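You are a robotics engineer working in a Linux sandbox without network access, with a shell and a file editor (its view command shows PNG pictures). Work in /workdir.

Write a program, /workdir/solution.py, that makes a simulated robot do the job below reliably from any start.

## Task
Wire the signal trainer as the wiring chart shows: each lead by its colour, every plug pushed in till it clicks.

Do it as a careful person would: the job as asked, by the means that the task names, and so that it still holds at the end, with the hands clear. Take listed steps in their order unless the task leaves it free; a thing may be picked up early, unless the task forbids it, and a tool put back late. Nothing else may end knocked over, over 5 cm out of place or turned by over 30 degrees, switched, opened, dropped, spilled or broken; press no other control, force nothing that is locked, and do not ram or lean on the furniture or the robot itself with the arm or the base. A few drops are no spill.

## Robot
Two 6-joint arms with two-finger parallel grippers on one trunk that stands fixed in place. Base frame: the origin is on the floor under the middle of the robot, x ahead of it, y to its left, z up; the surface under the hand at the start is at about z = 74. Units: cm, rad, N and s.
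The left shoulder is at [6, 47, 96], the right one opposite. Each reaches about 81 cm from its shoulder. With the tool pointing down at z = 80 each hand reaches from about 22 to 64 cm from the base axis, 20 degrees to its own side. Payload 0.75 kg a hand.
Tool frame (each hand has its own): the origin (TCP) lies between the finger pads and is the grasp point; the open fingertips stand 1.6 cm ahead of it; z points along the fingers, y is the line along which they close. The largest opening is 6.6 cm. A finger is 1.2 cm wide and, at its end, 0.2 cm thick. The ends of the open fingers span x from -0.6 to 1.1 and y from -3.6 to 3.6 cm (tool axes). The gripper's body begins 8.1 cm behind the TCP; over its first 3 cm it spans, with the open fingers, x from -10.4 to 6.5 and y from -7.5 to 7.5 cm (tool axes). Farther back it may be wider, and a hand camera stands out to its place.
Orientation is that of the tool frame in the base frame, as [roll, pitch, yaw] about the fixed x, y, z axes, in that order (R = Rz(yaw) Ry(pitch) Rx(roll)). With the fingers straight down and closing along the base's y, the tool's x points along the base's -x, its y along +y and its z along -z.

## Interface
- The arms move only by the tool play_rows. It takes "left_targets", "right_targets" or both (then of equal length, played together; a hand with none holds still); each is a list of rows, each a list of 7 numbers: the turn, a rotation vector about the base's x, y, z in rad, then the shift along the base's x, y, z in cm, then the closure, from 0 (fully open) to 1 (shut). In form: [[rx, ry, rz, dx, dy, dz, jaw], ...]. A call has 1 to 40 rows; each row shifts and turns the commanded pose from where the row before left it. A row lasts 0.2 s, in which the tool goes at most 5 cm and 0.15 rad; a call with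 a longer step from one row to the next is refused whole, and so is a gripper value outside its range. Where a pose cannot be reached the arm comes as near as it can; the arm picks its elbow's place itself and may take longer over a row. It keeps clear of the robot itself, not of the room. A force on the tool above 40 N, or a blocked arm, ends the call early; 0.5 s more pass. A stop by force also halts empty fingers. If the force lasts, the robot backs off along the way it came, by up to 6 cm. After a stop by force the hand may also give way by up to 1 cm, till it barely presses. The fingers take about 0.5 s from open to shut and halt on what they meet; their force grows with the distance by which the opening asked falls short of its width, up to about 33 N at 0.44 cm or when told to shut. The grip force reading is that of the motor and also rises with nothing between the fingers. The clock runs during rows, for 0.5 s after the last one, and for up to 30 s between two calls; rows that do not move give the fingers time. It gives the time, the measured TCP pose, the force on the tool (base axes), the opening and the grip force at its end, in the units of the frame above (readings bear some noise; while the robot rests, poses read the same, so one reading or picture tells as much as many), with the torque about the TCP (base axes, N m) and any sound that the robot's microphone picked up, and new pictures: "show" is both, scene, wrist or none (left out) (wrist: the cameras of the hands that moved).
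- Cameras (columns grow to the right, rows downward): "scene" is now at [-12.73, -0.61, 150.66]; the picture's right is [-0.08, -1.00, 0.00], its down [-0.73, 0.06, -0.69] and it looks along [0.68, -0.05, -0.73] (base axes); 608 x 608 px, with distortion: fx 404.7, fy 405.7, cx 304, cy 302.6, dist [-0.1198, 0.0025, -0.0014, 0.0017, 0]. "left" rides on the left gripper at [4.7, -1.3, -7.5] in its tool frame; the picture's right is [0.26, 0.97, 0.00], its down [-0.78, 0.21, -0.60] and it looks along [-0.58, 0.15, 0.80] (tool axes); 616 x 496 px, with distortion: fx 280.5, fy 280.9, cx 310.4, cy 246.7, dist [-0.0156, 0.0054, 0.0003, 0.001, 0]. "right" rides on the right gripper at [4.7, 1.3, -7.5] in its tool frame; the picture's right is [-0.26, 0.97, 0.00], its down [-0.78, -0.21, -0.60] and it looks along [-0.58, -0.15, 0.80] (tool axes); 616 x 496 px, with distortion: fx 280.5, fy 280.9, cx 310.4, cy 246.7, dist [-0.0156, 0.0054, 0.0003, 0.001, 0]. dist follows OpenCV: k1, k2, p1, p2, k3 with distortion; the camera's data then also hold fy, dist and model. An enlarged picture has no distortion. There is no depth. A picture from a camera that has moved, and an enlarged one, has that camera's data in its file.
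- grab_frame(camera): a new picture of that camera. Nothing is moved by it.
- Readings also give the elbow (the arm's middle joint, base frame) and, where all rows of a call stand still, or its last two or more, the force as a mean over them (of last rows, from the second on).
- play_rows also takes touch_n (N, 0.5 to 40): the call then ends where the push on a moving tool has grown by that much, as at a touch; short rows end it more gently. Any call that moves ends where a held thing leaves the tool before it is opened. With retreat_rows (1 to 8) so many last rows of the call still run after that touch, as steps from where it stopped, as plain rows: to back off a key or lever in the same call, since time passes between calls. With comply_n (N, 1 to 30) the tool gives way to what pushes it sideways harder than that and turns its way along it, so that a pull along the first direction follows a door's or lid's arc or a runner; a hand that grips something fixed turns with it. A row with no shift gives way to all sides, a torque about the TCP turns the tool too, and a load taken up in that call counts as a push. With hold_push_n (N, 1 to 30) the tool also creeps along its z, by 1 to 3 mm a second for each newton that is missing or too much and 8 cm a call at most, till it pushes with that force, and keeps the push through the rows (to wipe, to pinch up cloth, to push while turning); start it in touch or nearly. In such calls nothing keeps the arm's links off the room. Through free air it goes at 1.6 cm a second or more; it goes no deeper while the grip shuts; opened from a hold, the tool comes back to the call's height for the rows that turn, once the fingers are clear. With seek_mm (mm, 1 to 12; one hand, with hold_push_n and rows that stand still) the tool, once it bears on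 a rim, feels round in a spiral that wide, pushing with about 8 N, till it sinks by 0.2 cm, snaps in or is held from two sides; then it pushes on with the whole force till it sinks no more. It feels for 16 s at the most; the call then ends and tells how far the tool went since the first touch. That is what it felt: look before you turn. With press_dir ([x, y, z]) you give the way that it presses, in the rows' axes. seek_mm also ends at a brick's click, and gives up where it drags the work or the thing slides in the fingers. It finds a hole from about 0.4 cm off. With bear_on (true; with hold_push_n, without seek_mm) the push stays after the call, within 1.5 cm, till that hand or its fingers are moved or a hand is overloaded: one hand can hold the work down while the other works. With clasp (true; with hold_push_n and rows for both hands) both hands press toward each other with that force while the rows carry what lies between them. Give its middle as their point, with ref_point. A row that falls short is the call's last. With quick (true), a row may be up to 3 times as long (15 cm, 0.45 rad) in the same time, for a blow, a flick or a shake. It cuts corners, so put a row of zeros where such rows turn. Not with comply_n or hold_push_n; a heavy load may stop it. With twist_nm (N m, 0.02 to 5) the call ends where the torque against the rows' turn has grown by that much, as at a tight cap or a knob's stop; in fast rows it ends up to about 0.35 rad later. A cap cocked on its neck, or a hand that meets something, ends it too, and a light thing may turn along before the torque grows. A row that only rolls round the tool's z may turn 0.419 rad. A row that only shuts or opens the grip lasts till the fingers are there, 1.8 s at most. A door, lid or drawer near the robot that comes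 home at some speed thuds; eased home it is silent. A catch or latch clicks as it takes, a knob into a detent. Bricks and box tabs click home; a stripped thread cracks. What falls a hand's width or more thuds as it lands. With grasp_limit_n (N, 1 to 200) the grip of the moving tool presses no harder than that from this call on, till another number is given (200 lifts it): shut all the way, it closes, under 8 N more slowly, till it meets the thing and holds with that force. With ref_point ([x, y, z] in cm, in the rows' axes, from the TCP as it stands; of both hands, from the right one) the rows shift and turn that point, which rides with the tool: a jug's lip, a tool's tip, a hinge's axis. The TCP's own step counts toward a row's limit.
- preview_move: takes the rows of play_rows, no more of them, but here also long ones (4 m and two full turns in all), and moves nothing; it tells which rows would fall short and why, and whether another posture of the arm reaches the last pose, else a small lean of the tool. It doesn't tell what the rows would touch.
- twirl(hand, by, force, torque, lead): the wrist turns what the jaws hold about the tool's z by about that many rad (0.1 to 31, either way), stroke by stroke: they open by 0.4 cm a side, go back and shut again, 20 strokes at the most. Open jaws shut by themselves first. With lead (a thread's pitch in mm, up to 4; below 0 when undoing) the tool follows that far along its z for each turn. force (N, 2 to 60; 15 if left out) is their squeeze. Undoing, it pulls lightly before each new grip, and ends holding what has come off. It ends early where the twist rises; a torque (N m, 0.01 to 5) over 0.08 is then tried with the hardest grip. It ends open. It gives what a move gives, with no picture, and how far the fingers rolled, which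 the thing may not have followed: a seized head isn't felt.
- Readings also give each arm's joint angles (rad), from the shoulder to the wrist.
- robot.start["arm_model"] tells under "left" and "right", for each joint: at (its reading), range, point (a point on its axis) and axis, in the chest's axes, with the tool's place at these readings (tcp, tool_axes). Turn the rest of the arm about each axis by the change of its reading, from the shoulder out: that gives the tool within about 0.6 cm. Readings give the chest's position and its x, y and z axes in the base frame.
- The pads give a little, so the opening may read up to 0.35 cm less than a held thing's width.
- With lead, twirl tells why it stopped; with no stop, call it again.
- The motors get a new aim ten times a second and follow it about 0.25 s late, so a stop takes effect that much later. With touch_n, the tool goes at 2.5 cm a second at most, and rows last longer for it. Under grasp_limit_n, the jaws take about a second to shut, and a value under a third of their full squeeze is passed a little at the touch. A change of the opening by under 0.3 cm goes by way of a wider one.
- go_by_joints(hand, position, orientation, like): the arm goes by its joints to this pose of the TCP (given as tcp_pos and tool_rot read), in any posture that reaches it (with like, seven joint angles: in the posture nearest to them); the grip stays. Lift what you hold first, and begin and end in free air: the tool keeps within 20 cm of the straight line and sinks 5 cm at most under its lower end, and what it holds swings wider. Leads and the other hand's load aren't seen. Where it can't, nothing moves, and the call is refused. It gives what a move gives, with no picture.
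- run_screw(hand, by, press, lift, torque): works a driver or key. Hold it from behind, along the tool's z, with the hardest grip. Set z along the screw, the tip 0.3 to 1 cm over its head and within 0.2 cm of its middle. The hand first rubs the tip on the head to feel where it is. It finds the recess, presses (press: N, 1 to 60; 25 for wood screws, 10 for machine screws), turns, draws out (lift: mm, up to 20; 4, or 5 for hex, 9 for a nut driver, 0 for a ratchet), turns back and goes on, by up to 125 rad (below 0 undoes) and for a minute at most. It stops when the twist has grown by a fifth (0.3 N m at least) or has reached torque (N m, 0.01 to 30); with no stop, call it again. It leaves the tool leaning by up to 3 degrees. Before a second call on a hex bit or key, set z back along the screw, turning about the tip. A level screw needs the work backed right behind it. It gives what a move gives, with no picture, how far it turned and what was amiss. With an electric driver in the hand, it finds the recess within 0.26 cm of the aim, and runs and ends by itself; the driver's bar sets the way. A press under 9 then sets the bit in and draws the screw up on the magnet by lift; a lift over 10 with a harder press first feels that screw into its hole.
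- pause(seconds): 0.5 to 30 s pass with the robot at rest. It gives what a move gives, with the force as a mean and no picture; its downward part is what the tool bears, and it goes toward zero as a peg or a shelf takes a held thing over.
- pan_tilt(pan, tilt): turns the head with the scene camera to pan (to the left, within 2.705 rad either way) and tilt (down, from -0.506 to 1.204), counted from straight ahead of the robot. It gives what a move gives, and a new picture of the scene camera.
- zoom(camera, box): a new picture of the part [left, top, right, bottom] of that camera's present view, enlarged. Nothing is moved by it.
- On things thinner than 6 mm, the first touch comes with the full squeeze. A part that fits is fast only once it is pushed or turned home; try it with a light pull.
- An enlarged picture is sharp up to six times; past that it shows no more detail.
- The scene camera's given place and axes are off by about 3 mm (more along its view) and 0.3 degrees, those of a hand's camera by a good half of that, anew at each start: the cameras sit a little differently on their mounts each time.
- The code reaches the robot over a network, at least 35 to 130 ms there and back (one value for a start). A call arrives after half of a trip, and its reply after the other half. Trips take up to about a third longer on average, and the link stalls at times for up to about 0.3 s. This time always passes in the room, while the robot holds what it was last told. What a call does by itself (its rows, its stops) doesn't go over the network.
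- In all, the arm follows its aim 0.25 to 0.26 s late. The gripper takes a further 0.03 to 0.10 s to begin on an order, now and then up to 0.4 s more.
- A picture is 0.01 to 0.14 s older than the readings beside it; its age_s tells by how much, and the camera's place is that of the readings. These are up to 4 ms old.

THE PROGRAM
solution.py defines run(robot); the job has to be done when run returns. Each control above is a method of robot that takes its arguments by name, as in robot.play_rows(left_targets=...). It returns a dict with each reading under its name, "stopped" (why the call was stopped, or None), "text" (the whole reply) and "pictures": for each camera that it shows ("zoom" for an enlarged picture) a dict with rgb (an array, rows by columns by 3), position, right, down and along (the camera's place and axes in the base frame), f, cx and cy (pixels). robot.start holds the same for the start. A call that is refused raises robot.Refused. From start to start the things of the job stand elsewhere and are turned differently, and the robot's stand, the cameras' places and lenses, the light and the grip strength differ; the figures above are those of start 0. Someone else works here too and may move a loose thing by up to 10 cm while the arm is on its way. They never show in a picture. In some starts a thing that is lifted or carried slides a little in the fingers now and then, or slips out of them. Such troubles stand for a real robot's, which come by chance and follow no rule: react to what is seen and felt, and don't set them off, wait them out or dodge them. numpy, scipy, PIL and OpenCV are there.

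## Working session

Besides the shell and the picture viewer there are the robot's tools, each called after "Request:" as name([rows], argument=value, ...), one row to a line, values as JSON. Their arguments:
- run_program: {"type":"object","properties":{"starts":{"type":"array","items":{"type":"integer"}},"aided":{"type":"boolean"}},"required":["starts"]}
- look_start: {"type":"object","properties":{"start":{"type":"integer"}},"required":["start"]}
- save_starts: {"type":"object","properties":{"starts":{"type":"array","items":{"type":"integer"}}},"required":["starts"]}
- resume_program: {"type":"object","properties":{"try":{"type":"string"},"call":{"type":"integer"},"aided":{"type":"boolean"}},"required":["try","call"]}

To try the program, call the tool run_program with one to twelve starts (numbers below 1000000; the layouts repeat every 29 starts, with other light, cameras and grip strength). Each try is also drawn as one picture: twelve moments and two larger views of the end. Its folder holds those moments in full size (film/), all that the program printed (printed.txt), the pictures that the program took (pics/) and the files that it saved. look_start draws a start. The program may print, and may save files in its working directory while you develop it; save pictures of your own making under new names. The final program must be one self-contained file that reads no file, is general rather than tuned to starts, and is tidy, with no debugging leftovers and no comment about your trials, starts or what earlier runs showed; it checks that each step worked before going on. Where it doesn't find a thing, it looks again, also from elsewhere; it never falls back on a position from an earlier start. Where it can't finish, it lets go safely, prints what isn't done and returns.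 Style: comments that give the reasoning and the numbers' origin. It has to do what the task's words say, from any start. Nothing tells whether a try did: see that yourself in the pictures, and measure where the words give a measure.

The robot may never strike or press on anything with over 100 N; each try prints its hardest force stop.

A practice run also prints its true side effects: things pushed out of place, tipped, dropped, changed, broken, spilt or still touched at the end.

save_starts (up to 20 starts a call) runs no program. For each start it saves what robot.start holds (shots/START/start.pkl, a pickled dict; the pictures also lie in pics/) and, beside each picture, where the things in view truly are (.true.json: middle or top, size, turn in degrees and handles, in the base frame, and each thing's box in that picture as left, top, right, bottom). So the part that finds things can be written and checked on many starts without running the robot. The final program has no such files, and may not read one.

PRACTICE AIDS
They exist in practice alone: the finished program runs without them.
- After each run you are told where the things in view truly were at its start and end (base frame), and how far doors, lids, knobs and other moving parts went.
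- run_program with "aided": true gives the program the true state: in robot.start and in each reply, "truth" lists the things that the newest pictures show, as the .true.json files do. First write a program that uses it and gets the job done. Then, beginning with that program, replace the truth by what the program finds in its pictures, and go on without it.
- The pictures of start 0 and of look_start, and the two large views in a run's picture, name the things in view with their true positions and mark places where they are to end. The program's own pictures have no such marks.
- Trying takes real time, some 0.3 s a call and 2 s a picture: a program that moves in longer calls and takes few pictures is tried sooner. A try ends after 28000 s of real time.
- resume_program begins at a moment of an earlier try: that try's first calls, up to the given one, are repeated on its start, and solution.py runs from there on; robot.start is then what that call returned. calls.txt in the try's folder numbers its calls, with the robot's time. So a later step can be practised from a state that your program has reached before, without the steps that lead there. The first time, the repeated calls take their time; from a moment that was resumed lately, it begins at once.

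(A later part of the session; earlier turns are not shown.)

```bash
cd /workdir && cat src/a_geom.py src/b_shape.py src/d_trainer.py
```

```text
"""Wire the signal trainer as its chart shows.

The head camera finds the sockets, reads the chart and finds the plugs.  The arms' readings are
off by up to 2 cm and 6 degrees, so a hand's own camera steers every grasp and every insertion.
Lengths are in cm, angles in rad unless a name or comment says degrees.
"""
import contextlib
import copy
import functools
import itertools
from collections import namedtuple

import cv2
import numpy as np
from scipy.ndimage import gaussian_filter1d, maximum_filter1d
from scipy.optimize import linear_sum_assignment
from scipy.spatial.transform import Rotation

BENCH = 74.0                 # height of the bench, from the job sheet
BENCH_EDGE = 19.0            # its front edge, measured from a hand's camera
UP = np.array([0.0, 0.0, 1.0])

# A plug, measured in enlarged pictures.  Its frame has the origin in the middle of the body and
# x along the pin; the body is a square bar with rounded edges, the lead leaves through a cone.
BODY_HALF, BODY_SIDE, BODY_ROUND = 1.7, 0.65, 0.2
PIN_TIP, PIN_RADIUS, PIN_TAPER, PIN_POINT = 3.1, 0.15, 0.25, 0.07
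CONE_END, CONE_WIDE, CONE_NARROW = -2.7, 0.42, 0.28
PIN_DEPTH = PIN_TIP - BODY_HALF      # how deep the pin is when the body meets the socket
LEAD_RADIUS = 0.2
LEAD_SPAN = 45.0             # from plug middle to plug middle with the lead pulled straight
LYING = BENCH + BODY_SIDE    # height of a lying plug's axis

# A socket is a dark disc with a bright ring round its hole, on an upright face of the trainer.
SOCKET_HEIGHT = BENCH + 3.6
DISC_RADIUS = 0.877
TRAINER_TOP = BENCH + 6.3


# ---------------------------------------------------------------- geometry

def first(items):
    return items[0]


def unit(v):
    return np.asarray(v, float) / np.linalg.norm(v)


def turn(rotvec):
    return Rotation.from_rotvec(rotvec).as_matrix()


def turn_between(start, end):
    """Rotation vector, about the base's axes, that takes one orientation into another."""
    return Rotation.from_matrix(end @ start.T).as_rotvec()


class Pose:
    """A frame: its origin p and its axes as the columns of R."""

    def __init__(self, p, R):
        self.p, self.R = np.array(p, float), np.array(R, float)

    def __matmul__(self, other):
        return Pose(self.p + self.R @ other.p, self.R @ other.R)

    def inverse(self):
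        return Pose(-self.R.T @ self.p, self.R.T)

    def out(self, points):
        """Points of this frame, in the outer frame."""
        return np.asarray(points, float) @ self.R.T + self.p

    def into(self, points):
        return (np.asarray(points, float) - self.p) @ self.R

    def shifted(self, shift):
        return Pose(self.p + shift, self.R)

    def nudged(self, step):
        """Shifted by step[:3] and turned by step[3:], both in its own axes."""
        return self @ Pose(step[:3], turn(step[3:]))

    def step_to(self, other):
        """The step with which nudged gives the other pose."""
        return np.r_[self.into(other.p), Rotation.from_matrix(self.R.T @ other.R).as_rotvec()]

    def unrolled(self, side):
        """Rolled about its x till its y comes as near to this side as it can."""
        x = self.R[:, 0]
        z = unit(np.cross(x, side))
        return Pose(self.p, np.column_stack([x, np.cross(z, x), z]))

    def upright(self):
        return self.unrolled(np.cross(UP, self.R[:, 0]))


def rows_through(poses):
    return np.array([[*turn_between(a.R, b.R), *(b.p - a.p)] for a, b in zip(poses, poses[1:])])


def level_pose(x, y, z, heading):
    return Pose([x, y, z], turn(UP * heading))


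class Picture:
    """One picture with its camera.  The camera's frame has x right, y down and z ahead."""

    def __init__(self, data):
        self.rgb = np.ascontiguousarray(data["rgb"], dtype=np.uint8)
        self.height, self.width = self.rgb.shape[:2]
        axes = np.array([data["right"], data["down"], data["along"]], float).T
        self.pose = Pose(data["position"], Rotation.from_matrix(axes).as_matrix())
        self.focal = np.array([data["f"], data.get("fy", data["f"])], float)
        self.centre = np.array([data["cx"], data["cy"]], float)
        self.dist = np.array(data.get("dist", np.zeros(5)), float)

    def project(self, points):
        local = self.pose.into(points)
        depth = np.maximum(local[..., 2], 1e-3)
        x, y = np.clip(local[..., 0] / depth, -20, 20), np.clip(local[..., 1] / depth, -20, 20)
        k1, k2, p1, p2, k3 = self.dist
        r2 = np.minimum(x * x + y * y, 2.0)      # farther out than any corner, the lens model folds back
        radial = 1 + r2 * (k1 + r2 * (k2 + r2 * k3))
        u = x * radial + 2 * p1 * x * y + p2 * (r2 + 2 * x * x)
        v = y * radial + p1 * (r2 + 2 * y * y) + 2 * p2 * x * y
        return np.stack([u, v], -1) * self.focal + self.centre

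    def rays(self, pixels):
        flat = ((np.asarray(pixels, float) - self.centre) / self.focal).reshape(-1, 1, 2)
        flat = cv2.undistortPoints(flat, np.eye(3), self.dist).reshape(-1, 2)
        return np.c_[flat, np.ones(len(flat))] @ self.pose.R.T

    def scale(self, point):
        """Pixels to a cm at a point."""
        return self.focal[0] / max(self.pose.into(point)[2], 1.0)

    def on_level(self, pixels, z):
        """Where the rays through these pixels meet the level z."""
        rays = self.rays(pixels)
        return self.pose.p + rays * ((z - self.pose.p[2]) / rays[:, 2])[:, None]

    def shows(self, pixels, margin=1):
        u, v = pixels[..., 0], pixels[..., 1]
        return (u >= margin) & (v >= margin) & (u < self.width - 1 - margin) & (v < self.height - 1 - margin)

    def sample(self, points):
        """The colours at a grid of points in space, and which of them are in view."""
        pixels = self.project(points).astype(np.float32)
        return cv2.remap(self.rgb, pixels, None, cv2.INTER_LINEAR), self.shows(pixels)

    def box_round(self, points, least):
        """A zoom box round these points, at least so many pixels wide and high."""
        pixels = self.project(points)
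        return self.box(pixels.min(0), pixels.max(0), least)

    def box(self, low, high, least):
        size = np.array([self.width, self.height])
        half = np.minimum(np.maximum(high - low, least), size) / 2
        middle = np.clip((low + high) / 2, half, size - half)
        return [int(round(v)) for v in (*(middle - half), *(middle + half))]


def grey(rgb):
    return rgb.astype(np.float32) @ np.float32([0.3, 0.5, 0.2])


def ramp(value, low, high):
    return np.clip((value - low) / (high - low), 0, 1)


def round_kernel(diameter):
    size = int(round(diameter)) | 1
    return cv2.getStructuringElement(cv2.MORPH_ELLIPSE, (size, size))


# ---------------------------------------------------------------- shapes and their outlines

def turned_part(profile):
    """Points on a part that is round about x, from its (x, radius) stations."""
    angles = np.linspace(0, 2 * np.pi, 48, endpoint=False)
    return np.array([[x, r * np.cos(a), r * np.sin(a)] for x, r in profile for a in angles])


def rounded_bar(half, radius):
    """Points on the eight rounded corners of a bar."""
    steps = np.linspace(0, np.pi / 2, 6)
    corner = np.array([[np.sin(a), np.cos(a) * np.cos(b), np.cos(a) * np.sin(b)] for a in steps for b in steps])
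    signs = np.array(list(itertools.product((-1, 1), repeat=3)))
    return (signs[:, None] * (np.array(half) - radius + radius * corner)).reshape(-1, 3)


# Every part is convex, so its outline in a picture is the hull of its points.
BODY = rounded_bar((BODY_HALF, BODY_SIDE, BODY_SIDE), BODY_ROUND)
CONE = turned_part([(-BODY_HALF, CONE_WIDE), (CONE_END, CONE_NARROW)])
PIN = turned_part([(BODY_HALF, PIN_RADIUS), (PIN_TIP - PIN_TAPER, PIN_RADIUS), (PIN_TIP, PIN_POINT)])
STUB = turned_part([(CONE_END, LEAD_RADIUS), (CONE_END - 1.2, LEAD_RADIUS)])
DISC = turned_part([(0, DISC_RADIUS)])

# A finger's blade and knuckle as corners (x, z, thickness) in the tool's frame, triangulated from
# the hand camera's pictures at several openings.
FINGER = ([(0.8, 1.55, 0.2), (-0.25, 1.55, 0.2), (-1.3, -5.9, 1.9), (2.0, -4.0, 1.9)],
          [(2.0, -4.0, 1.9), (3.05, -5.1, 1.9), (3.05, -6.2, 1.9), (2.2, -6.9, 1.9), (-1.3, -6.9, 1.9)])


def fingers(opening, grown=0.0):
    """Corners of both fingers in the tool's frame, as convex pieces, grown by so much all round."""
    pieces = []
    for side, piece in itertools.product((-1, 1), FINGER):
        corners = [[x, side * (opening / 2 + y), z] for x, z, thick in piece for y in (0, thick)]
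        pieces.append((np.array(corners)[:, None] + grown * np.r_[np.eye(3), -np.eye(3)]).reshape(-1, 3))
    return pieces


def polygon(picture, pose, part):
    return cv2.convexHull(picture.project(pose.out(part)).astype(np.float32))[:, 0]


def paint(shape, polygons):
    mask = np.zeros(shape, np.uint8)
    for corners in polygons:
        cv2.fillConvexPoly(mask, np.round(corners * 16).astype(np.int32), 1, shift=4)
    return mask


def outline(picture, pose, part, spacing=3.0):
    """Points of a part along its outline, about so many pixels apart, and the outward normals."""
    pixels = picture.project(pose.out(part))
    order = cv2.convexHull(pixels.astype(np.float32), returnPoints=False)[:, 0]
    order = np.r_[order, order[0]]
    edges = np.diff(pixels[order], axis=0)
    lengths = np.maximum(np.linalg.norm(edges, axis=1), 1e-6)
    ends = np.cumsum(lengths)
    along = np.arange(spacing / 2, ends[-1], max(spacing, ends[-1] / 300))
    edge = np.searchsorted(ends, along)
    left = ((ends[edge] - along) / lengths[edge])[:, None]
    points = left * part[order[edge]] + (1 - left) * part[order[edge + 1]]
    normals = edges[edge, ::-1] * [1, -1] / lengths[edge, None]
    return points, normals


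def profiles(image, pixels, normals, steps):
    grid = (pixels[:, None] + normals[:, None] * steps[:, None]).astype(np.float32)
    return cv2.remap(image.astype(np.float32), grid, None, cv2.INTER_LINEAR, borderMode=cv2.BORDER_REPLICATE)


def strongest(response, steps):
    """For each row: where its peak lies, to a fraction of a step, and how high it is."""
    rows = np.arange(len(response))
    best = np.argmax(response[:, 1:-1], axis=1) + 1
    before, peak, after = (response[rows, best + k] for k in (-1, 0, 1))
    bend = np.minimum(before - 2 * peak + after, -1e-6)
    shift = np.clip((before - after) / (2 * bend), -1, 1)
    return steps[best] + shift * (steps[1] - steps[0]), peak


def likeness_edges(likeness, pixels, normals, reach):
    """How far along each normal the likeness falls from the thing's to the background's."""
    steps = np.linspace(-1.5, 1.5, 49) * reach
    slope = -gaussian_filter1d(profiles(likeness, pixels, normals, steps), 2.5, axis=1, order=1) * 6.3
    offset, height = strongest(slope * np.exp(-0.25 * (steps / reach) ** 2), steps)
    return offset, ramp(height, 0.15, 0.5)


def colour_edges(rgb, pixels, normals, reach):
    """How far along each normal the colour changes most.  This has no bias to either side."""
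    steps = np.arange(-2 * reach, 2 * reach + 0.1, 0.5)
    slope = gaussian_filter1d(profiles(rgb, pixels, normals, steps), 1.5, axis=1, order=1)
    offset, height = strongest(np.linalg.norm(slope, axis=2) * np.exp(-0.5 * (steps / reach) ** 2), steps)
    return offset, ramp(height, 1.0, 5.0)


def fit_pose(picture, pose, points, normals, offsets, weights, noise, belief):
    """Move a pose so that its points meet the edges found; belief is (pose, spread of each step)."""
    targets = picture.project(pose.out(points)) + normals * offsets[:, None]

    def misses(trial):
        return np.sum((picture.project(trial.out(points)) - targets) * normals, axis=1)

    for wider in (3, 2, 1, 1):
        miss = misses(pose)
        slopes = np.array([misses(pose.nudged(step)) - miss for step in np.eye(6) * 1e-4]).T / 1e-4
        # Cauchy weights shed the points that found another thing's edge.  Neighbouring points
        # share their errors, so eight of them count as one.
        weight = weights / (1 + (miss / (wider * noise)) ** 2) / noise ** 2 / 8
        stiffness = 1 / np.square(belief[1])
        step = np.linalg.solve(slopes.T @ (slopes * weight[:, None]) + np.diag(stiffness),
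                               stiffness * pose.step_to(belief[0]) - slopes.T @ (weight * miss))
        pose = pose.nudged(step)
    return pose, misses(pose)


# ---------------------------------------------------------------- the trainer and its chart

def blobs(mask, least):
    """The pixels (column, row) of each connected part of a mask that has at least so many."""
    count, labels, stats, _ = cv2.connectedComponentsWithStats(np.uint8(mask))
    for k in range(1, count):
        left, top, width, height, area = stats[k]
        if area >= least:
            yield np.argwhere(labels[top:top + height, left:left + width] == k)[:, ::-1] + [left, top]


def ink(image, width):
    """How dark each pixel is against the ground round it, for marks narrower than width."""
    ground = cv2.morphologyEx(cv2.GaussianBlur(image, (0, 0), 1), cv2.MORPH_CLOSE, round_kernel(width))
    return np.clip(1 - image / np.maximum(ground, 1), 0, 1)


def find_row(pictures):
    """The trainer's frame from its row of dark discs, and the row's ends along that frame's y.

    The frame's x points into the sockets, and its origin lies between the outer ones."""
    spots = []
    for picture in pictures:
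        scale = picture.focal[0] / 100      # pixels to a cm at the back of the bench
        for pixels in blobs(ink(grey(picture.rgb), 2.6 * scale) > 0.4, scale ** 2):
            flat = picture.on_level(pixels, SOCKET_HEIGHT)[:, :2]
            filled = len(pixels) / (cv2.contourArea(cv2.convexHull(np.int32(pixels))) + np.sqrt(3 * len(pixels)))
            # A filled circle's spread in any direction is half its radius.
            if filled > 0.85 and np.all(abs(2 * flat.std(0) / DISC_RADIUS - 1) < 0.25):
                spots.append(flat.mean(0))
    spots, row = np.array(spots).reshape(-1, 2), []
    for a, b in itertools.combinations(spots, 2):
        if abs(a[1] - b[1]) > max(8, 2 * abs(a[0] - b[0])):
            along = unit(b - a)
            near = spots[(abs((spots - a) @ [along[1], -along[0]]) < 0.2) & (abs((spots - a) @ along) < 60)]
            row = max(row, near, key=len)
    if len(row) < 6:
        return None
    slope, offset = np.polyfit(row[:, 1], row[:, 0], 1)
    middle = (row[:, 1].min() + row[:, 1].max()) / 2
    frame = level_pose(slope * middle + offset, middle, SOCKET_HEIGHT, -np.arctan(slope))
    return frame, np.ptp(row[:, 1]) / 2


class Face:
    """The trainer's front as the head sees it, with its sockets and the label over each."""

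    CELL = 0.05
    LABEL = (1.1, 2.7)       # a label stands between these heights over its socket

    def __init__(self, frame, reach, pictures):
        self.frame, self.reach, self.pictures = frame, reach, pictures
        self.places = self.find_discs()
        # A label's strokes are under 5 mm wide, which shadows are not.
        self.words = [cut_word(ink(self.flat(self.socket(index), self.grid(2.2, *self.LABEL, self.CELL)), 0.55 / self.CELL), 1)
                      for index in range(len(self.places))]

    def socket(self, index):
        return self.frame @ Pose([0, self.places[index], 0], np.eye(3))

    @staticmethod
    def grid(reach, low, high, cell):
        """Points of the face round a socket, laid out as one reads it."""
        y, z = np.meshgrid(-np.arange(-reach, reach, cell), -np.arange(-high, -low, cell))
        return np.stack([np.zeros_like(y), y, z], -1)

    def flat(self, pose, grid):
        image = np.zeros(grid.shape[:2], np.float32)
        for picture in self.pictures:
            colours, shown = picture.sample(pose.out(grid))
            image[:, shown.all(0)] = grey(colours)[:, shown.all(0)]
        return image

    def find_discs(self):
        half = int(1.25 / self.CELL)
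        radius = np.hypot(*np.mgrid[-half:half + 1, -half:half + 1]) * self.CELL
        dark = ink(self.flat(self.frame, self.grid(self.reach, -1.45, 1.45, self.CELL)), 2.4 / self.CELL)
        match = cv2.matchTemplate(dark, np.float32(radius < DISC_RADIUS), cv2.TM_CCOEFF_NORMED).max(0)
        peaks = np.flatnonzero((match == maximum_filter1d(match, 2 * half)) & (match > 0.7))
        return self.reach - (peaks + half) * self.CELL

    def align(self, picture, hidden, disc, index, filled):
        """Take a disc in a hand's picture for this socket, and lay 16 cm of the face over the head's picture.

        It gives how well the labels then match, and the trainer's frame.  One label alone would not
        do: the hand sees it at a grazing angle, and neighbours differ by a single figure."""
        grid = self.grid(8, -1.2, self.LABEL[1], 0.1)
        wanted, dark = ink(self.flat(self.socket(index), grid), 21), ink(grey(picture.rgb), 1.6 * picture.scale(disc.p))
        pixels = np.float32(picture.project(disc.out(grid)))
        y, lettering = grid[..., 1] + self.places[index], grid[..., 2] > self.LABEL[0]
        used = picture.shows(pixels, 5) & (cv2.remap(hidden, pixels, None, cv2.INTER_NEAREST) == 0)
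        used &= (y < self.places.max() + 2.4) & (y > self.places.min() - 2.4)
        for other in filled:
            used &= lettering | (abs(y - self.places[other]) > 1.6)

        def pattern(image, blur, where=used):
            values = cv2.GaussianBlur(image * where, (0, 0), blur)[where]
            values -= values.sum() / max(len(values), 1)
            return values / (np.linalg.norm(values) + 1e-6)

        def seen(step):
            return cv2.remap(dark, np.float32(picture.project(disc.nudged(step).out(grid))), None, cv2.INTER_LINEAR)

        # The disc's size tells its distance only to a fifth, so that is searched first.
        steps = np.outer(np.arange(-0.24, 0.17, 0.04), np.r_[disc.into(picture.pose.p), 0, 0, 0])
        step = max(steps, key=lambda step: pattern(seen(step), 2.5) @ pattern(wanted, 2.5))
        spread = np.array([1.5, 1.5, 1.5, 0.05, 0.07, 0.07])
        for blur in np.repeat([2.5, 1.0], 4):
            now = pattern(seen(step), blur)
            slopes = np.array([pattern(seen(step + nudge), blur) - now for nudge in np.diag(0.02 * spread)]) / 0.02
            step = step + spread * np.linalg.solve(slopes @ slopes.T + 0.01 * np.eye(6),
                                                   slopes @ (pattern(wanted, blur) - now) - 0.01 * step / spread)
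        match = pattern(seen(step), 0.6, used & lettering) @ pattern(wanted, 0.6, used & lettering)
        return match, disc.nudged(step) @ Pose([0, -self.places[index], 0], np.eye(3))


def cut_word(darkness, hairline):
    """The word in a patch, stretched to one size.  Hairlines, and what touches the rim, are no letters."""
    size = np.array(darkness.shape[::-1])
    strokes = cv2.morphologyEx(darkness, cv2.MORPH_OPEN, round_kernel(hairline))
    letters = [pixels for pixels in blobs(strokes > 0.55 * np.percentile(strokes, 97), 25)
               if pixels.min() > 0 and np.all(pixels.max(0) < size - 1) and np.ptp(pixels[:, 1]) > 0.2 * size[1]
               and len(pixels) > 1.2 * hairline * np.ptp(pixels[:, 1])]
    if not letters:
        return None
    (left, top), (right, bottom) = np.vstack(letters).min(0), np.vstack(letters).max(0) + 1
    return cv2.GaussianBlur(cv2.resize(darkness[top:bottom, left:right], (120, 32)), (0, 0), 1.5)


def word_match(a, b):
    if a is None or b is None:
        return 0.0
    return float(cv2.matchTemplate(np.pad(a, 2, mode="edge"), b, cv2.TM_CCOEFF_NORMED).max())


def chart_bars(picture, frame):
    """For each colour the two ends of the bar that stands for its lead on the chart."""
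    scale = picture.focal[0] / 100
    paper = cv2.morphologyEx(picture.rgb, cv2.MORPH_CLOSE, round_kernel(3 * scale))
    _, saturation, value = hsv(paper)
    white = (saturation < 0.25) & (value > 0.6 * np.percentile(value, 95))
    # Seen against white paper, a bar is judged as if the bench had that paper's light.
    light = np.median(paper[white], axis=0) * BENCH_TINT * 0.8
    found = {}
    for colour in COLOURS:
        mask = np.uint8((likeness(picture.rgb, colour, light) > 0.4) & white)
        if colour == "black":
            mask = cv2.morphologyEx(mask, cv2.MORPH_OPEN, round_kernel(0.4 * scale))
        for pixels in blobs(mask, 5 * scale):
            middle = pixels.mean(0)
            along = np.linalg.svd(pixels - middle, full_matrices=False)[2][0]
            along *= np.sign(along[0])
            reach, across = (pixels - middle) @ along, (pixels - middle) @ [along[1], -along[0]]
            behind = frame.into(picture.on_level([middle], TRAINER_TOP)[0])[0] > 5
            if behind and np.ptp(reach) > 8 * scale and np.ptp(reach) > 6 * np.ptp(across):
                found.setdefault(colour, []).append(middle + np.outer([reach.min(), reach.max()], along))

    # The bars stand one under the other, which other stripes on the wall do not.
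    def stack(bar):
        length = np.ptp(bar[:, 0])
        return {colour: ends for colour in found for ends in found[colour]
                if np.all(abs(ends - bar) < [0.2 * length, 1.2 * length])}

    return max((stack(ends) for colour in found for ends in found[colour]), key=len, default={})


def read_chart(picture, face):
    """For each colour the two sockets whose labels match the words at the ends of its bar."""
    bars = chart_bars(picture, face.frame)
    if len(bars) < len(COLOURS) or len(face.places) < 2 * len(bars):
        return None
    order = sorted(bars, key=lambda colour: bars[colour][:, 1].mean())
    # The chart is laid flat with its bars 300 pixels long and 70 apart; a word's box takes up
    # 0.6 of that length beside each end and lies a little higher than the bar.
    flat = np.float32([[x, 70 * (k + 1)] for k in range(len(order)) for x in (200, 500)])
    warp, _ = cv2.findHomography(np.float32([bars[colour] for colour in order]).reshape(-1, 2), flat)
    chart = ink(cv2.warpPerspective(grey(picture.rgb), warp, (700, 420), borderMode=cv2.BORDER_REPLICATE), 31)
    words = [cut_word(chart[70 * k + 29:70 * k + 91, left:left + 180], 3)
             for k in range(len(order)) for left in (20, 500)]
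    match = np.array([[word_match(word, label) for label in face.words] for word in words])
    _, sockets = linear_sum_assignment(-match)
    if np.any(match.argmax(1) != sockets) or match.max(1).min() < 0.6:
        return None
    return {colour: tuple(sockets[2 * k:2 * k + 2]) for k, colour in enumerate(order)}
```

```bash
cd /workdir && cat src/c_bench.py src/e_near.py src/f_arm.py
```

```text
# ---------------------------------------------------------------- finding plugs on the bench

# Hue in degrees, how far it may be off, and the saturations between which a colour counts more and
# more.  Green needs the most, because the bench is a pale green; yellow is narrow against card.
HUES = {"red": (2, 25, 0.22, 0.42), "yellow": (46, 12, 0.3, 0.5),
        "green": (133, 22, 0.33, 0.48), "blue": (222, 25, 0.25, 0.45)}
COLOURS = (*HUES, "black")
BENCH_TINT = np.float32([0.77, 1.0, 0.88])   # red, green and blue of the bench in neutral light


def hsv(rgb):
    return np.moveaxis(cv2.cvtColor(np.float32(rgb) / 255, cv2.COLOR_RGB2HSV), -1, 0)


def bench_colour(rgb):
    """The colour of the bench in a picture, which tells that camera's brightness and cast."""
    hue, saturation, value = hsv(rgb)
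    pale_green = (abs(hue - 140) < 55) & (saturation > 0.08) & (saturation < 0.4) & (value > 0.2)
    return np.median(rgb[pale_green], axis=0) if pale_green.sum() > 200 else 130 * BENCH_TINT


def likeness(rgb, colour, bench):
    """How much each pixel looks like a lead of this colour, or like a pin's "metal", from 0 to 1."""
    if colour in HUES:
        # Half of the bench's tint is put down to the light; the rest may be sheen on the bench.
        hue, saturation, value = hsv(rgb * np.sqrt(BENCH_TINT * bench[1] / bench))
        middle, width, pale, full = HUES[colour]
        off = abs((hue - middle + 180) % 360 - 180)
        return ramp(off, 1.4 * width, width) * ramp(saturation, pale, full) * ramp(value * 255 / bench[1], 0.1, 0.2)
    # Shade keeps the bench's green, while black plastic and metal lack it.
    ratio = np.float32(rgb / bench)
    red, green, blue = np.moveaxis(ratio, -1, 0)
    neutral = ramp((0.7 * red + 0.3 * blue - green) / (green + 0.15), 0.04, 0.11)
    neutral *= ramp(np.ptp(ratio, axis=-1) / (ratio.max(-1) + 0.15), 0.42, 0.3)
    if colour == "metal":
        return neutral
    return np.maximum(neutral * ramp(green, 0.9, 0.7), ramp(ratio.max(-1), 0.25, 0.15))


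def finger_mask(picture, tool, opening):
    """The fingers in a hand's picture: what is grey where they are, give or take 3 mm."""
    near = paint(picture.rgb.shape[:2], [polygon(picture, tool, piece) for piece in fingers(opening, 0.3)])
    bench = bench_colour(picture.rgb)
    dull = (likeness(picture.rgb, "metal", bench) > 0.4) | ((picture.rgb / bench).max(-1) < 0.4)
    return near & cv2.morphologyEx(np.uint8(dull), cv2.MORPH_CLOSE, round_kernel(3))


class BenchMap:
    """A patch of the bench as seen from one place, laid flat at the height of a lying plug."""

    CELL = 0.125

    def __init__(self, pictures, low, high, hidden=None):
        self.eye, self.low = pictures[0].pose.p, np.array(low, float)
        x, y = np.meshgrid(*(np.arange(a, b, self.CELL) for a, b in zip(low, high)))
        self.points = np.stack([x, y, np.full_like(x, LYING)], -1)
        self.rgb, self.known = np.zeros(self.points.shape, np.float32), np.zeros(x.shape, bool)
        bench = bench_colour(pictures[0].rgb)
        for picture in pictures:
            colours, shown = picture.sample(self.points)
            if hidden is not None:
                pixels = np.float32(picture.project(self.points))
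                shown &= cv2.remap(cv2.dilate(hidden, round_kernel(5)), pixels, None, cv2.INTER_NEAREST) == 0
            self.rgb[shown] = colours[shown] * bench / bench_colour(picture.rgb)
            self.known |= shown
        self.like = {colour: likeness(self.rgb, colour, bench) * self.known for colour in COLOURS}
        # Anything dark that is far wider than a plug is the robot itself or some other part.
        dark = np.uint8((self.like["black"] > 0.3) | ~self.known)
        self.known &= cv2.dilate(cv2.morphologyEx(dark, cv2.MORPH_OPEN, self.disc(3.2)), self.disc(0.3)) == 0
        tint = self.rgb / np.maximum(self.rgb.sum(-1, keepdims=True), 1) - bench / bench.sum()
        self.bare = ramp(np.linalg.norm(tint, axis=-1), 0.075, 0.045) * ramp(self.like["black"], 0.7, 0.3)
        self.bulky = cv2.morphologyEx(np.uint8((self.bare < 0.5) & self.known), cv2.MORPH_OPEN, self.disc(3.0))

    def disc(self, diameter):
        return round_kernel(diameter / self.CELL)

    def cells(self, points):
        """Where points in space show in the map, as (column, row)."""
        rays = np.asarray(points, float) - self.eye
        flat = self.eye + rays * ((LYING - self.eye[2]) / rays[..., 2:])
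        return (flat[..., :2] - self.low) / self.CELL

    def cover(self, pose, parts):
        hulls = [cv2.convexHull(self.cells(pose.out(part)).astype(np.float32))[:, 0] for part in parts]
        return paint(self.known.shape, hulls)

    def at(self, layer, points):
        cells = np.round(self.cells(points)).astype(int)
        return layer[np.clip(cells[..., 1], 0, layer.shape[0] - 1), np.clip(cells[..., 0], 0, layer.shape[1] - 1)]

    def plugs(self, colour):
        """(score, pose) of what looks like a plug of this colour, the best first."""
        # Where another lead lies on top nothing is known of this one.
        others = np.max([self.like[other] for other in HUES if other != colour], axis=0)
        known = np.float32(self.known & (cv2.dilate(others, self.disc(0.3)) < 0.5))
        like = np.float32(self.like[colour]) * known
        lumps = cv2.GaussianBlur(like, (0, 0), 0.5 / self.CELL) - cv2.GaussianBlur(like, (0, 0), 2 / self.CELL)
        rows, columns = np.nonzero((lumps == cv2.dilate(lumps, self.disc(2.5))) & (lumps > 0.25))
        layers = [np.pad(np.float32(layer), 60) for layer in (like, known, (1 - self.bare) * self.known)]
        found = [self.match_plug(layers, rows[k], columns[k]) for k in np.argsort(-lumps[rows, columns])[:7]]
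        kept = []
        for score, pose in sorted(found, key=lambda hit: -hit[0]):
            if all(np.linalg.norm(pose.p - other.p) > 1.3 and abs(other.into(pose.p)[1]) + max(
                    abs(other.into(pose.p)[0]) - 3.0, 0) > 1.1 for _, other in kept):
                kept.append((score, self.pin_first(colour, pose)))
        return kept

    def match_plug(self, layers, row, column):
        """The lying plug that best explains the lump at a cell: colour inside, none just outside."""
        windows = [layer[row:row + 121, column:column + 121] for layer in layers]
        centre = self.points[row, column]
        best = (-np.inf, None)
        for heading in np.radians(np.arange(0, 360, 10)):
            pose = level_pose(*centre, heading)
            hulls = [cv2.convexHull(np.float32(self.cells(pose.out(part)) - [column, row] + 44))[:, 0]
                     for part in (BODY, CONE, STUB)]
            inside = paint((89, 89), hulls)
            rim = cv2.dilate(paint((89, 89), hulls[:2]), self.disc(1.4)) & ~cv2.dilate(inside, self.disc(0.3))
            sums = [[cv2.matchTemplate(window, np.float32(mask), cv2.TM_CCORR) for window in windows[:count]]
                    for mask, count in ((inside, 2), (rim, 3))]
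            (colour_in, known_in), (colour_out, known_out, cluttered) = sums
            # A hidden part neither speaks for a plug nor fully against it.
            score = (colour_in / (0.75 * known_in + 0.25 * inside.sum()) - colour_out / (known_out + 20)
                     - 0.4 * cluttered / (known_out + 20))
            _, top, _, at = cv2.minMaxLoc(score)
            if top > best[0]:
                best = (top, pose.shifted(np.r_[(np.array(at) - 16) * self.CELL, 0]))
        return best

    def core(self, colour):
        """Where a lead itself shows, without the blurred fringe that bleeds into a strand across it."""
        if colour not in HUES:
            return np.uint8((self.like[colour] > 0.12) & (ink(self.rgb.max(-1), 2.4 / self.CELL) > 0.33))
        chroma = np.ptp(self.rgb, axis=-1) * (self.like[colour] > 0.25)
        return np.uint8(chroma > 0.5 * cv2.dilate(chroma, self.disc(1.8)))

    def followed(self, colour, plug, under=()):
        """The points of a lead from a plug on, till it passes under a strand of none of these colours."""
        own = self.core(colour) | self.cover(plug, (BODY, CONE, STUB))
        if colour not in HUES:      # black fades in the shade, so only a coloured strand breaks it
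            own = cv2.dilate(own, self.disc(1.1)) & ~np.max([self.core(other) for other in HUES], axis=0)
        bridges = [cv2.dilate(self.core(other), self.disc(0.9)) for other in under]
        _, pieces = cv2.connectedComponents(np.max([own, *bridges], axis=0))
        return self.points[(pieces == self.at(pieces, plug.p)) & (own > 0)]

    def pin_first(self, colour, plug):
        """A dull pin can pass for a black cone; the lead going on beyond it cannot."""
        radius, angle = np.meshgrid(np.arange(3.4, 5.5, 0.25), np.arange(-0.6, 0.6, 0.03))
        fan = np.stack([radius * np.cos(angle), radius * np.sin(angle), np.full_like(radius, -0.3)], -1)
        ahead, behind = (self.at(self.like[colour], plug.out(fan * [side, 1, 1])).max(0).mean() for side in (1, -1))
        return plug.nudged([0, 0, 0, 0, 0, np.pi * (ahead > behind + 0.35)])


# ---------------------------------------------------------------- close views from a hand

def free_outline(picture, pose, part, others):
    """The outline of a part where it is in view and clear of the other parts."""
    points, normals = outline(picture, pose, part)
    pixels = picture.project(pose.out(points))
    covered = paint(picture.rgb.shape[:2], [polygon(picture, pose, other) for other in others])
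    free = picture.shows(pixels, 4) & (profiles(covered, pixels, normals, np.array([-2, 0, 2])).max(1) == 0)
    return points[free], normals[free], pixels[free]


def fit_parts(picture, pose, spread, parts, hidden, reaches):
    """Fit a pose to the edges of its parts, given as (points, likeness, parts that cover it).

    Edges in the likeness draw it in, over these reaches in cm; then those in the colours, which
    are sharper, settle it.  It also gives the share of the outline that lies on an edge."""
    belief, share = (pose, spread), 0.0
    for reach in (*reaches, 0, 0):
        found = []
        span = max(reach * picture.scale(pose.p), 3.0)
        for part, like, others in parts:
            points, normals, pixels = free_outline(picture, pose, part, others)
            if len(points):
                offsets, weights = likeness_edges(like, pixels, normals, span)
                if reach == 0:
                    offsets, sharp = colour_edges(picture.rgb, pixels, normals, 2.0)
                    weights = weights * sharp
                # An edge with a finger on its outer side may be that finger's own.
                beyond = profiles(hidden, pixels + normals * offsets[:, None], normals, np.array([4, 6]))
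                found.append((points, normals, offsets, weights * (1 - beyond.max(1))))
        if not found:
            return pose, 0.0
        points, normals, offsets, weights = map(np.concatenate, zip(*found))
        pose, misses = fit_pose(picture, pose, points, normals, offsets, weights, span / 3 if reach else 0.5, belief)
        share = np.sum((abs(misses) < 1.5) & (weights > 0.3)) / max(len(weights), 20)
    return pose, share


def fit_plug(picture, colour, pose, spread, hidden, reaches=(0.6, 0.3, 0.15, 0.08)):
    bench = bench_colour(picture.rgb)
    like, metal = (likeness(picture.rgb, name, bench) for name in (colour, "metal"))
    parts = [(BODY, like, (CONE, PIN)), (CONE, like, (BODY, STUB)), (PIN, metal, (BODY,))]
    return fit_parts(picture, pose, spread, parts, hidden, reaches)


def fit_rolled_plug(picture, colour, pose, spread, hidden):
    """The same for a plug that a twisted lead may have rolled onto an edge, where it looks wider."""
    fits = [fit_plug(picture, colour, pose, spread, hidden)]
    if fits[0][1] < 0.9:
        for roll in (-0.5, 0.5):
            fitted, share = fit_plug(picture, colour, pose.nudged([0, 0, 0, roll, 0, 0]), [*spread[:3], 0.2, *spread[4:]], hidden)
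            fits.append((fitted, share - 0.06))
    return max(fits, key=lambda fit: fit[1])


def fit_disc(picture, pose, spread, hidden, reaches=(0.4, 0.2, 0.1)):
    dark = ramp(ink(grey(picture.rgb), 1.6 * picture.scale(pose.p)), 0.15, 0.55)
    return fit_parts(picture, pose, spread, [(DISC, dark, ())], hidden, reaches)


def find_discs(picture, expected, within, hidden):
    """The poses of the sockets in a hand's picture that are so near to one that is expected."""
    scale = picture.scale(expected.p)
    discs = []
    for pixels in blobs((ink(grey(picture.rgb), 1.6 * scale) > 0.35) & (hidden == 0), 0.3 * scale ** 2):
        rays = picture.rays(pixels) @ expected.R
        if rays[:, 0].min() < 0.05:
            continue
        # On a face 1 cm from the camera the disc would be this small, which gives its distance.
        flat = rays / rays[:, :1]
        _, wide, high = flat.std(0)
        pose = Pose(picture.pose.p + expected.R @ flat.mean(0) * DISC_RADIUS / 2 / wide, expected.R)
        if 0.55 < high / wide < 1.8 and np.all(abs(expected.into(pose.p)) < within):
            discs.append(pose)
    for pose in sorted(discs, key=lambda pose: abs(expected.into(pose.p)[1])):
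        pose, share = fit_disc(picture, pose, [1, 1, 1, 0.01, 0.07, 0.07], hidden, (0.2, 0.1))
        if share > 0.6:
            yield pose


# ---------------------------------------------------------------- the arms

WIDEST = 6.6
# How far waist, shoulder and elbow trail their command before they move, measured in small steps.
PLAY = np.array([0.003, 0.014, 0.006])
# Torque for each rad that the command leads waist, shoulder, elbow, forearm and wrist, in N cm,
# from how the force reading grows when the hand is held back.
STIFFNESS = (5500, 26000, 22000, 2000, 9000)
Posture = namedtuple("Posture", "angles axes pivots forearm stretch bend droop roll")


class Setback(Exception):
    """A step did not work; the job looks again and goes on from what it sees."""


class Link:
    """The robot, with its newest readings."""

    def __init__(self, robot):
        self.robot, self.state, self.heard = robot, dict(robot.start), ""

    def call(self, name, **arguments):
        try:
            reply = getattr(self.robot, name)(**arguments)
        except self.robot.Refused as refusal:
            raise Setback(f"{name} was refused: {refusal}") from refusal
        self.state.update(reply)
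        self.heard += f" {reply['heard']}" if "heard" in reply else ""
        return reply

    def look(self, camera):
        return Picture(self.call("grab_frame", camera=camera)["pictures"][camera])

    def zoom(self, camera, box):
        return Picture(self.call("zoom", camera=camera, box=box)["pictures"]["zoom"])


class Arm:
    def __init__(self, link, side):
        self.link, self.side, self.outward = link, side, 1 if side == "left" else -1
        start = link.state
        model = start["arm_model"][side]
        chest = Pose(start["chest position"], np.array(start["chest axes"]).T)
        shoulder, elbow, wrist, tcp = chest.out([*np.array(model["point"])[[1, 3, 5]], model["tcp"]])
        self.shoulder = shoulder
        self.upper, self.fore, self.hand = np.linalg.norm([elbow - shoulder, wrist - elbow, tcp - wrist], axis=1)
        self.lens = Picture(start["pictures"][side])
        self.mount = self.pose.inverse() @ self.lens.pose
        self.asked = WIDEST
        self.slack = np.zeros(3)     # how far the command leads the first three joints
        self.held = None             # the pose of the plug in the fingers, in the tool's frame

    @property
    def pose(self):
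        state = self.link.state
        return Pose(state[f"{self.side}_tcp_pos"], Rotation.from_euler("xyz", state[f"{self.side}_tool_rot"]).as_matrix())

    @property
    def opening(self):
        return self.link.state[f"{self.side}_opening"]

    @property
    def force(self):
        return np.array(self.link.state[f"{self.side}_ft_force"])

    def posture(self, pose):
        """How the arm stands, elbow up, with its tool at a pose."""
        tool = pose.R[:, 2]
        span = pose.p - self.hand * tool - self.shoulder
        stretch = np.linalg.norm(span)
        ahead = unit(span * [1, 1, 0])
        across = np.array([ahead[1], -ahead[0], 0])
        rise = np.arcsin(span[2] / stretch)
        upper, fore = (rise + sign * np.arccos(np.clip((a * a + stretch ** 2 - b * b) / (2 * a * stretch), -1, 1))
                       for sign, a, b in ((1, self.upper, self.fore), (-1, self.fore, self.upper)))
        elbow = self.shoulder + self.upper * (np.cos(upper) * ahead + np.sin(upper) * UP)
        forearm, under = np.cos(fore) * ahead + np.sin(fore) * UP, np.sin(fore) * ahead - np.cos(fore) * UP
        return Posture(angles=np.array([np.arctan2(ahead[1], ahead[0]), upper, fore - upper]),
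                       axes=np.array([UP, across, across]), pivots=np.array([self.shoulder, self.shoulder, elbow]),
                       forearm=forearm, stretch=stretch, bend=np.arccos(np.clip(tool @ forearm, -1, 1)), droop=tool @ under,
                       roll=np.arctan2(forearm @ pose.R[:, 1], -forearm @ pose.R[:, 0]))

    def strain(self, pose):
        """0 for an easy pose, 1 at the limit of what the arm is asked to do.

        The limits leave room for what the hand's camera corrects: the wrist reaches 60.6 cm, bends
        by 2.2, rolls by 3.05 either way, and flips over where it is straight."""
        posture = self.posture(pose)
        return max(0, (posture.stretch - 49) / 7.5, (30 - posture.stretch) / 8, (0.5 - posture.droop) / 0.33,
                   (posture.bend - 1.8) / 0.28, (abs(posture.roll) - 2.55) / 0.33)

    def leading(self, pose, force, point):
        """Where the command has to be for the tool, held at a pose, to put a force on a point.

        The waist is far softer than the rest.  A command that simply lay ahead of the tool would
        push along the line from the shoulder instead, and jam a pin in its hole."""
        posture, wrist = self.posture(pose), pose.p - self.hand * pose.R[:, 2]
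        axes = [*posture.axes, posture.forearm, unit(np.cross(posture.forearm, pose.R[:, 2]))]
        for axis, pivot, stiffness in reversed(list(zip(axes, [*posture.pivots, wrist, wrist], STIFFNESS))):
            lead = turn(axis * (np.cross(point - pivot, force) @ axis) / stiffness)
            pose = Pose(pivot + lead @ (pose.p - pivot), lead @ pose.R)
        return pose

    def way(self, start, goal, speed):
        """Poses, a row apart, along a straight line; the hand rolls the way that its joint allows."""
        axis = np.cross(start.R[:, 2], goal.R[:, 2])
        swing = axis / max(np.linalg.norm(axis), 1e-9) * np.arctan2(np.linalg.norm(axis), start.R[:, 2] @ goal.R[:, 2])

        def at(part, twist):
            return Pose(start.p + part * (goal.p - start.p), turn(part * swing) @ start.R @ turn(part * twist * UP))

        rolls = np.unwrap([self.posture(at(part, 0)).roll for part in np.linspace(0, 1, 7)])
        twist = self.posture(goal).roll - rolls[-1]
        rows = max(np.linalg.norm(goal.p - start.p) / speed, np.hypot(np.linalg.norm(swing), twist) / 0.13)
        # Long ways begin and end with half steps, so that the soft joints do not swing past.
        steps = np.r_[0.5, np.ones(int(rows)), 0.5] if rows > 1 else np.ones(1)
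        return [at(part, twist) for part in np.cumsum(steps) / steps.sum()]

    def rows(self, goals, speed):
        """The rows through these poses, and the turn of the first three joints that ends them."""
        poses = [self.pose]
        for goal in goals:
            poses += self.way(poses[-1], goal, speed)
        rows = rows_through(poses)
        end = self.posture(poses[-1])
        last = end.angles - self.posture(poses[max(len(poses) - 6, 0)]).angles
        # A joint has to be led by its play before it follows, so that much is added to the way.
        extra = np.where(abs(last) > 0.001 + PLAY / 4, PLAY * np.sign(last) - self.slack, 0)
        lead = np.r_[extra @ end.axes, extra @ np.cross(end.axes, poses[-1].p - end.pivots)]
        rows[:5] += lead / min(len(rows), 5)
        return rows, last, extra

    def move(self, *goals, speed, opening=None):
        """Go through these poses; speed is in cm a row."""
        if opening is not None:
            self.asked = opening
        before = self.posture(self.pose).angles
        rows, last, extra = self.rows(goals, speed)
        for row in range(0, len(rows), 40):
            self.play(rows[row:row + 40])
        now = self.posture(self.pose).angles
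        if len(rows) > 5:
            self.slack = np.where(abs(last) > 0.003, PLAY * np.sign(last), self.slack + extra)
        else:
            went = now - before
            self.slack = np.where(abs(went) > 0.002, PLAY * np.sign(went), np.clip(self.slack + extra + last - went, -PLAY, PLAY))

    def play(self, rows):
        jaw = 1 - self.asked / WIDEST
        reply = self.link.call("play_rows", **{f"{self.side}_targets": [[*map(float, row), jaw] for row in rows]})
        if reply["stopped"]:
            raise Setback(f"the {self.side} hand was stopped: {reply['stopped']}")

    def lower(self, goals):
        """Go down through these poses until the fingers meet something, then take the weight off them.

        Through free air the upward force reads under 6 N and the hand trails by 0.3 cm at most."""
        for goal in goals:
            self.move(goal, speed=0.6)
            trace("  lower", goal.p - self.pose.p, self.force)
            if self.force[2] + 12 * max(self.pose.p[2] - goal.p[2], 0) > 9.5:
                self.play([[0, 0, 0, *(UP * (self.force[2] - 4) / 16)]])      # the arm gives 1 cm for 16 N
                break

    def grip(self, opening):
        self.asked = opening
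        self.play(np.zeros((1, 6)))

    def view(self, points, least):
        """An enlarged picture of the hand's camera that holds these points."""
        lens = copy.copy(self.lens)
        lens.pose = self.pose @ self.mount
        return self.link.zoom(self.side, lens.box_round(points, least * np.array([1, lens.height / lens.width])))

    def hides(self, picture):
        """What the fingers cover in a picture of this hand's camera."""
        return finger_mask(picture, self.pose, self.opening)
```

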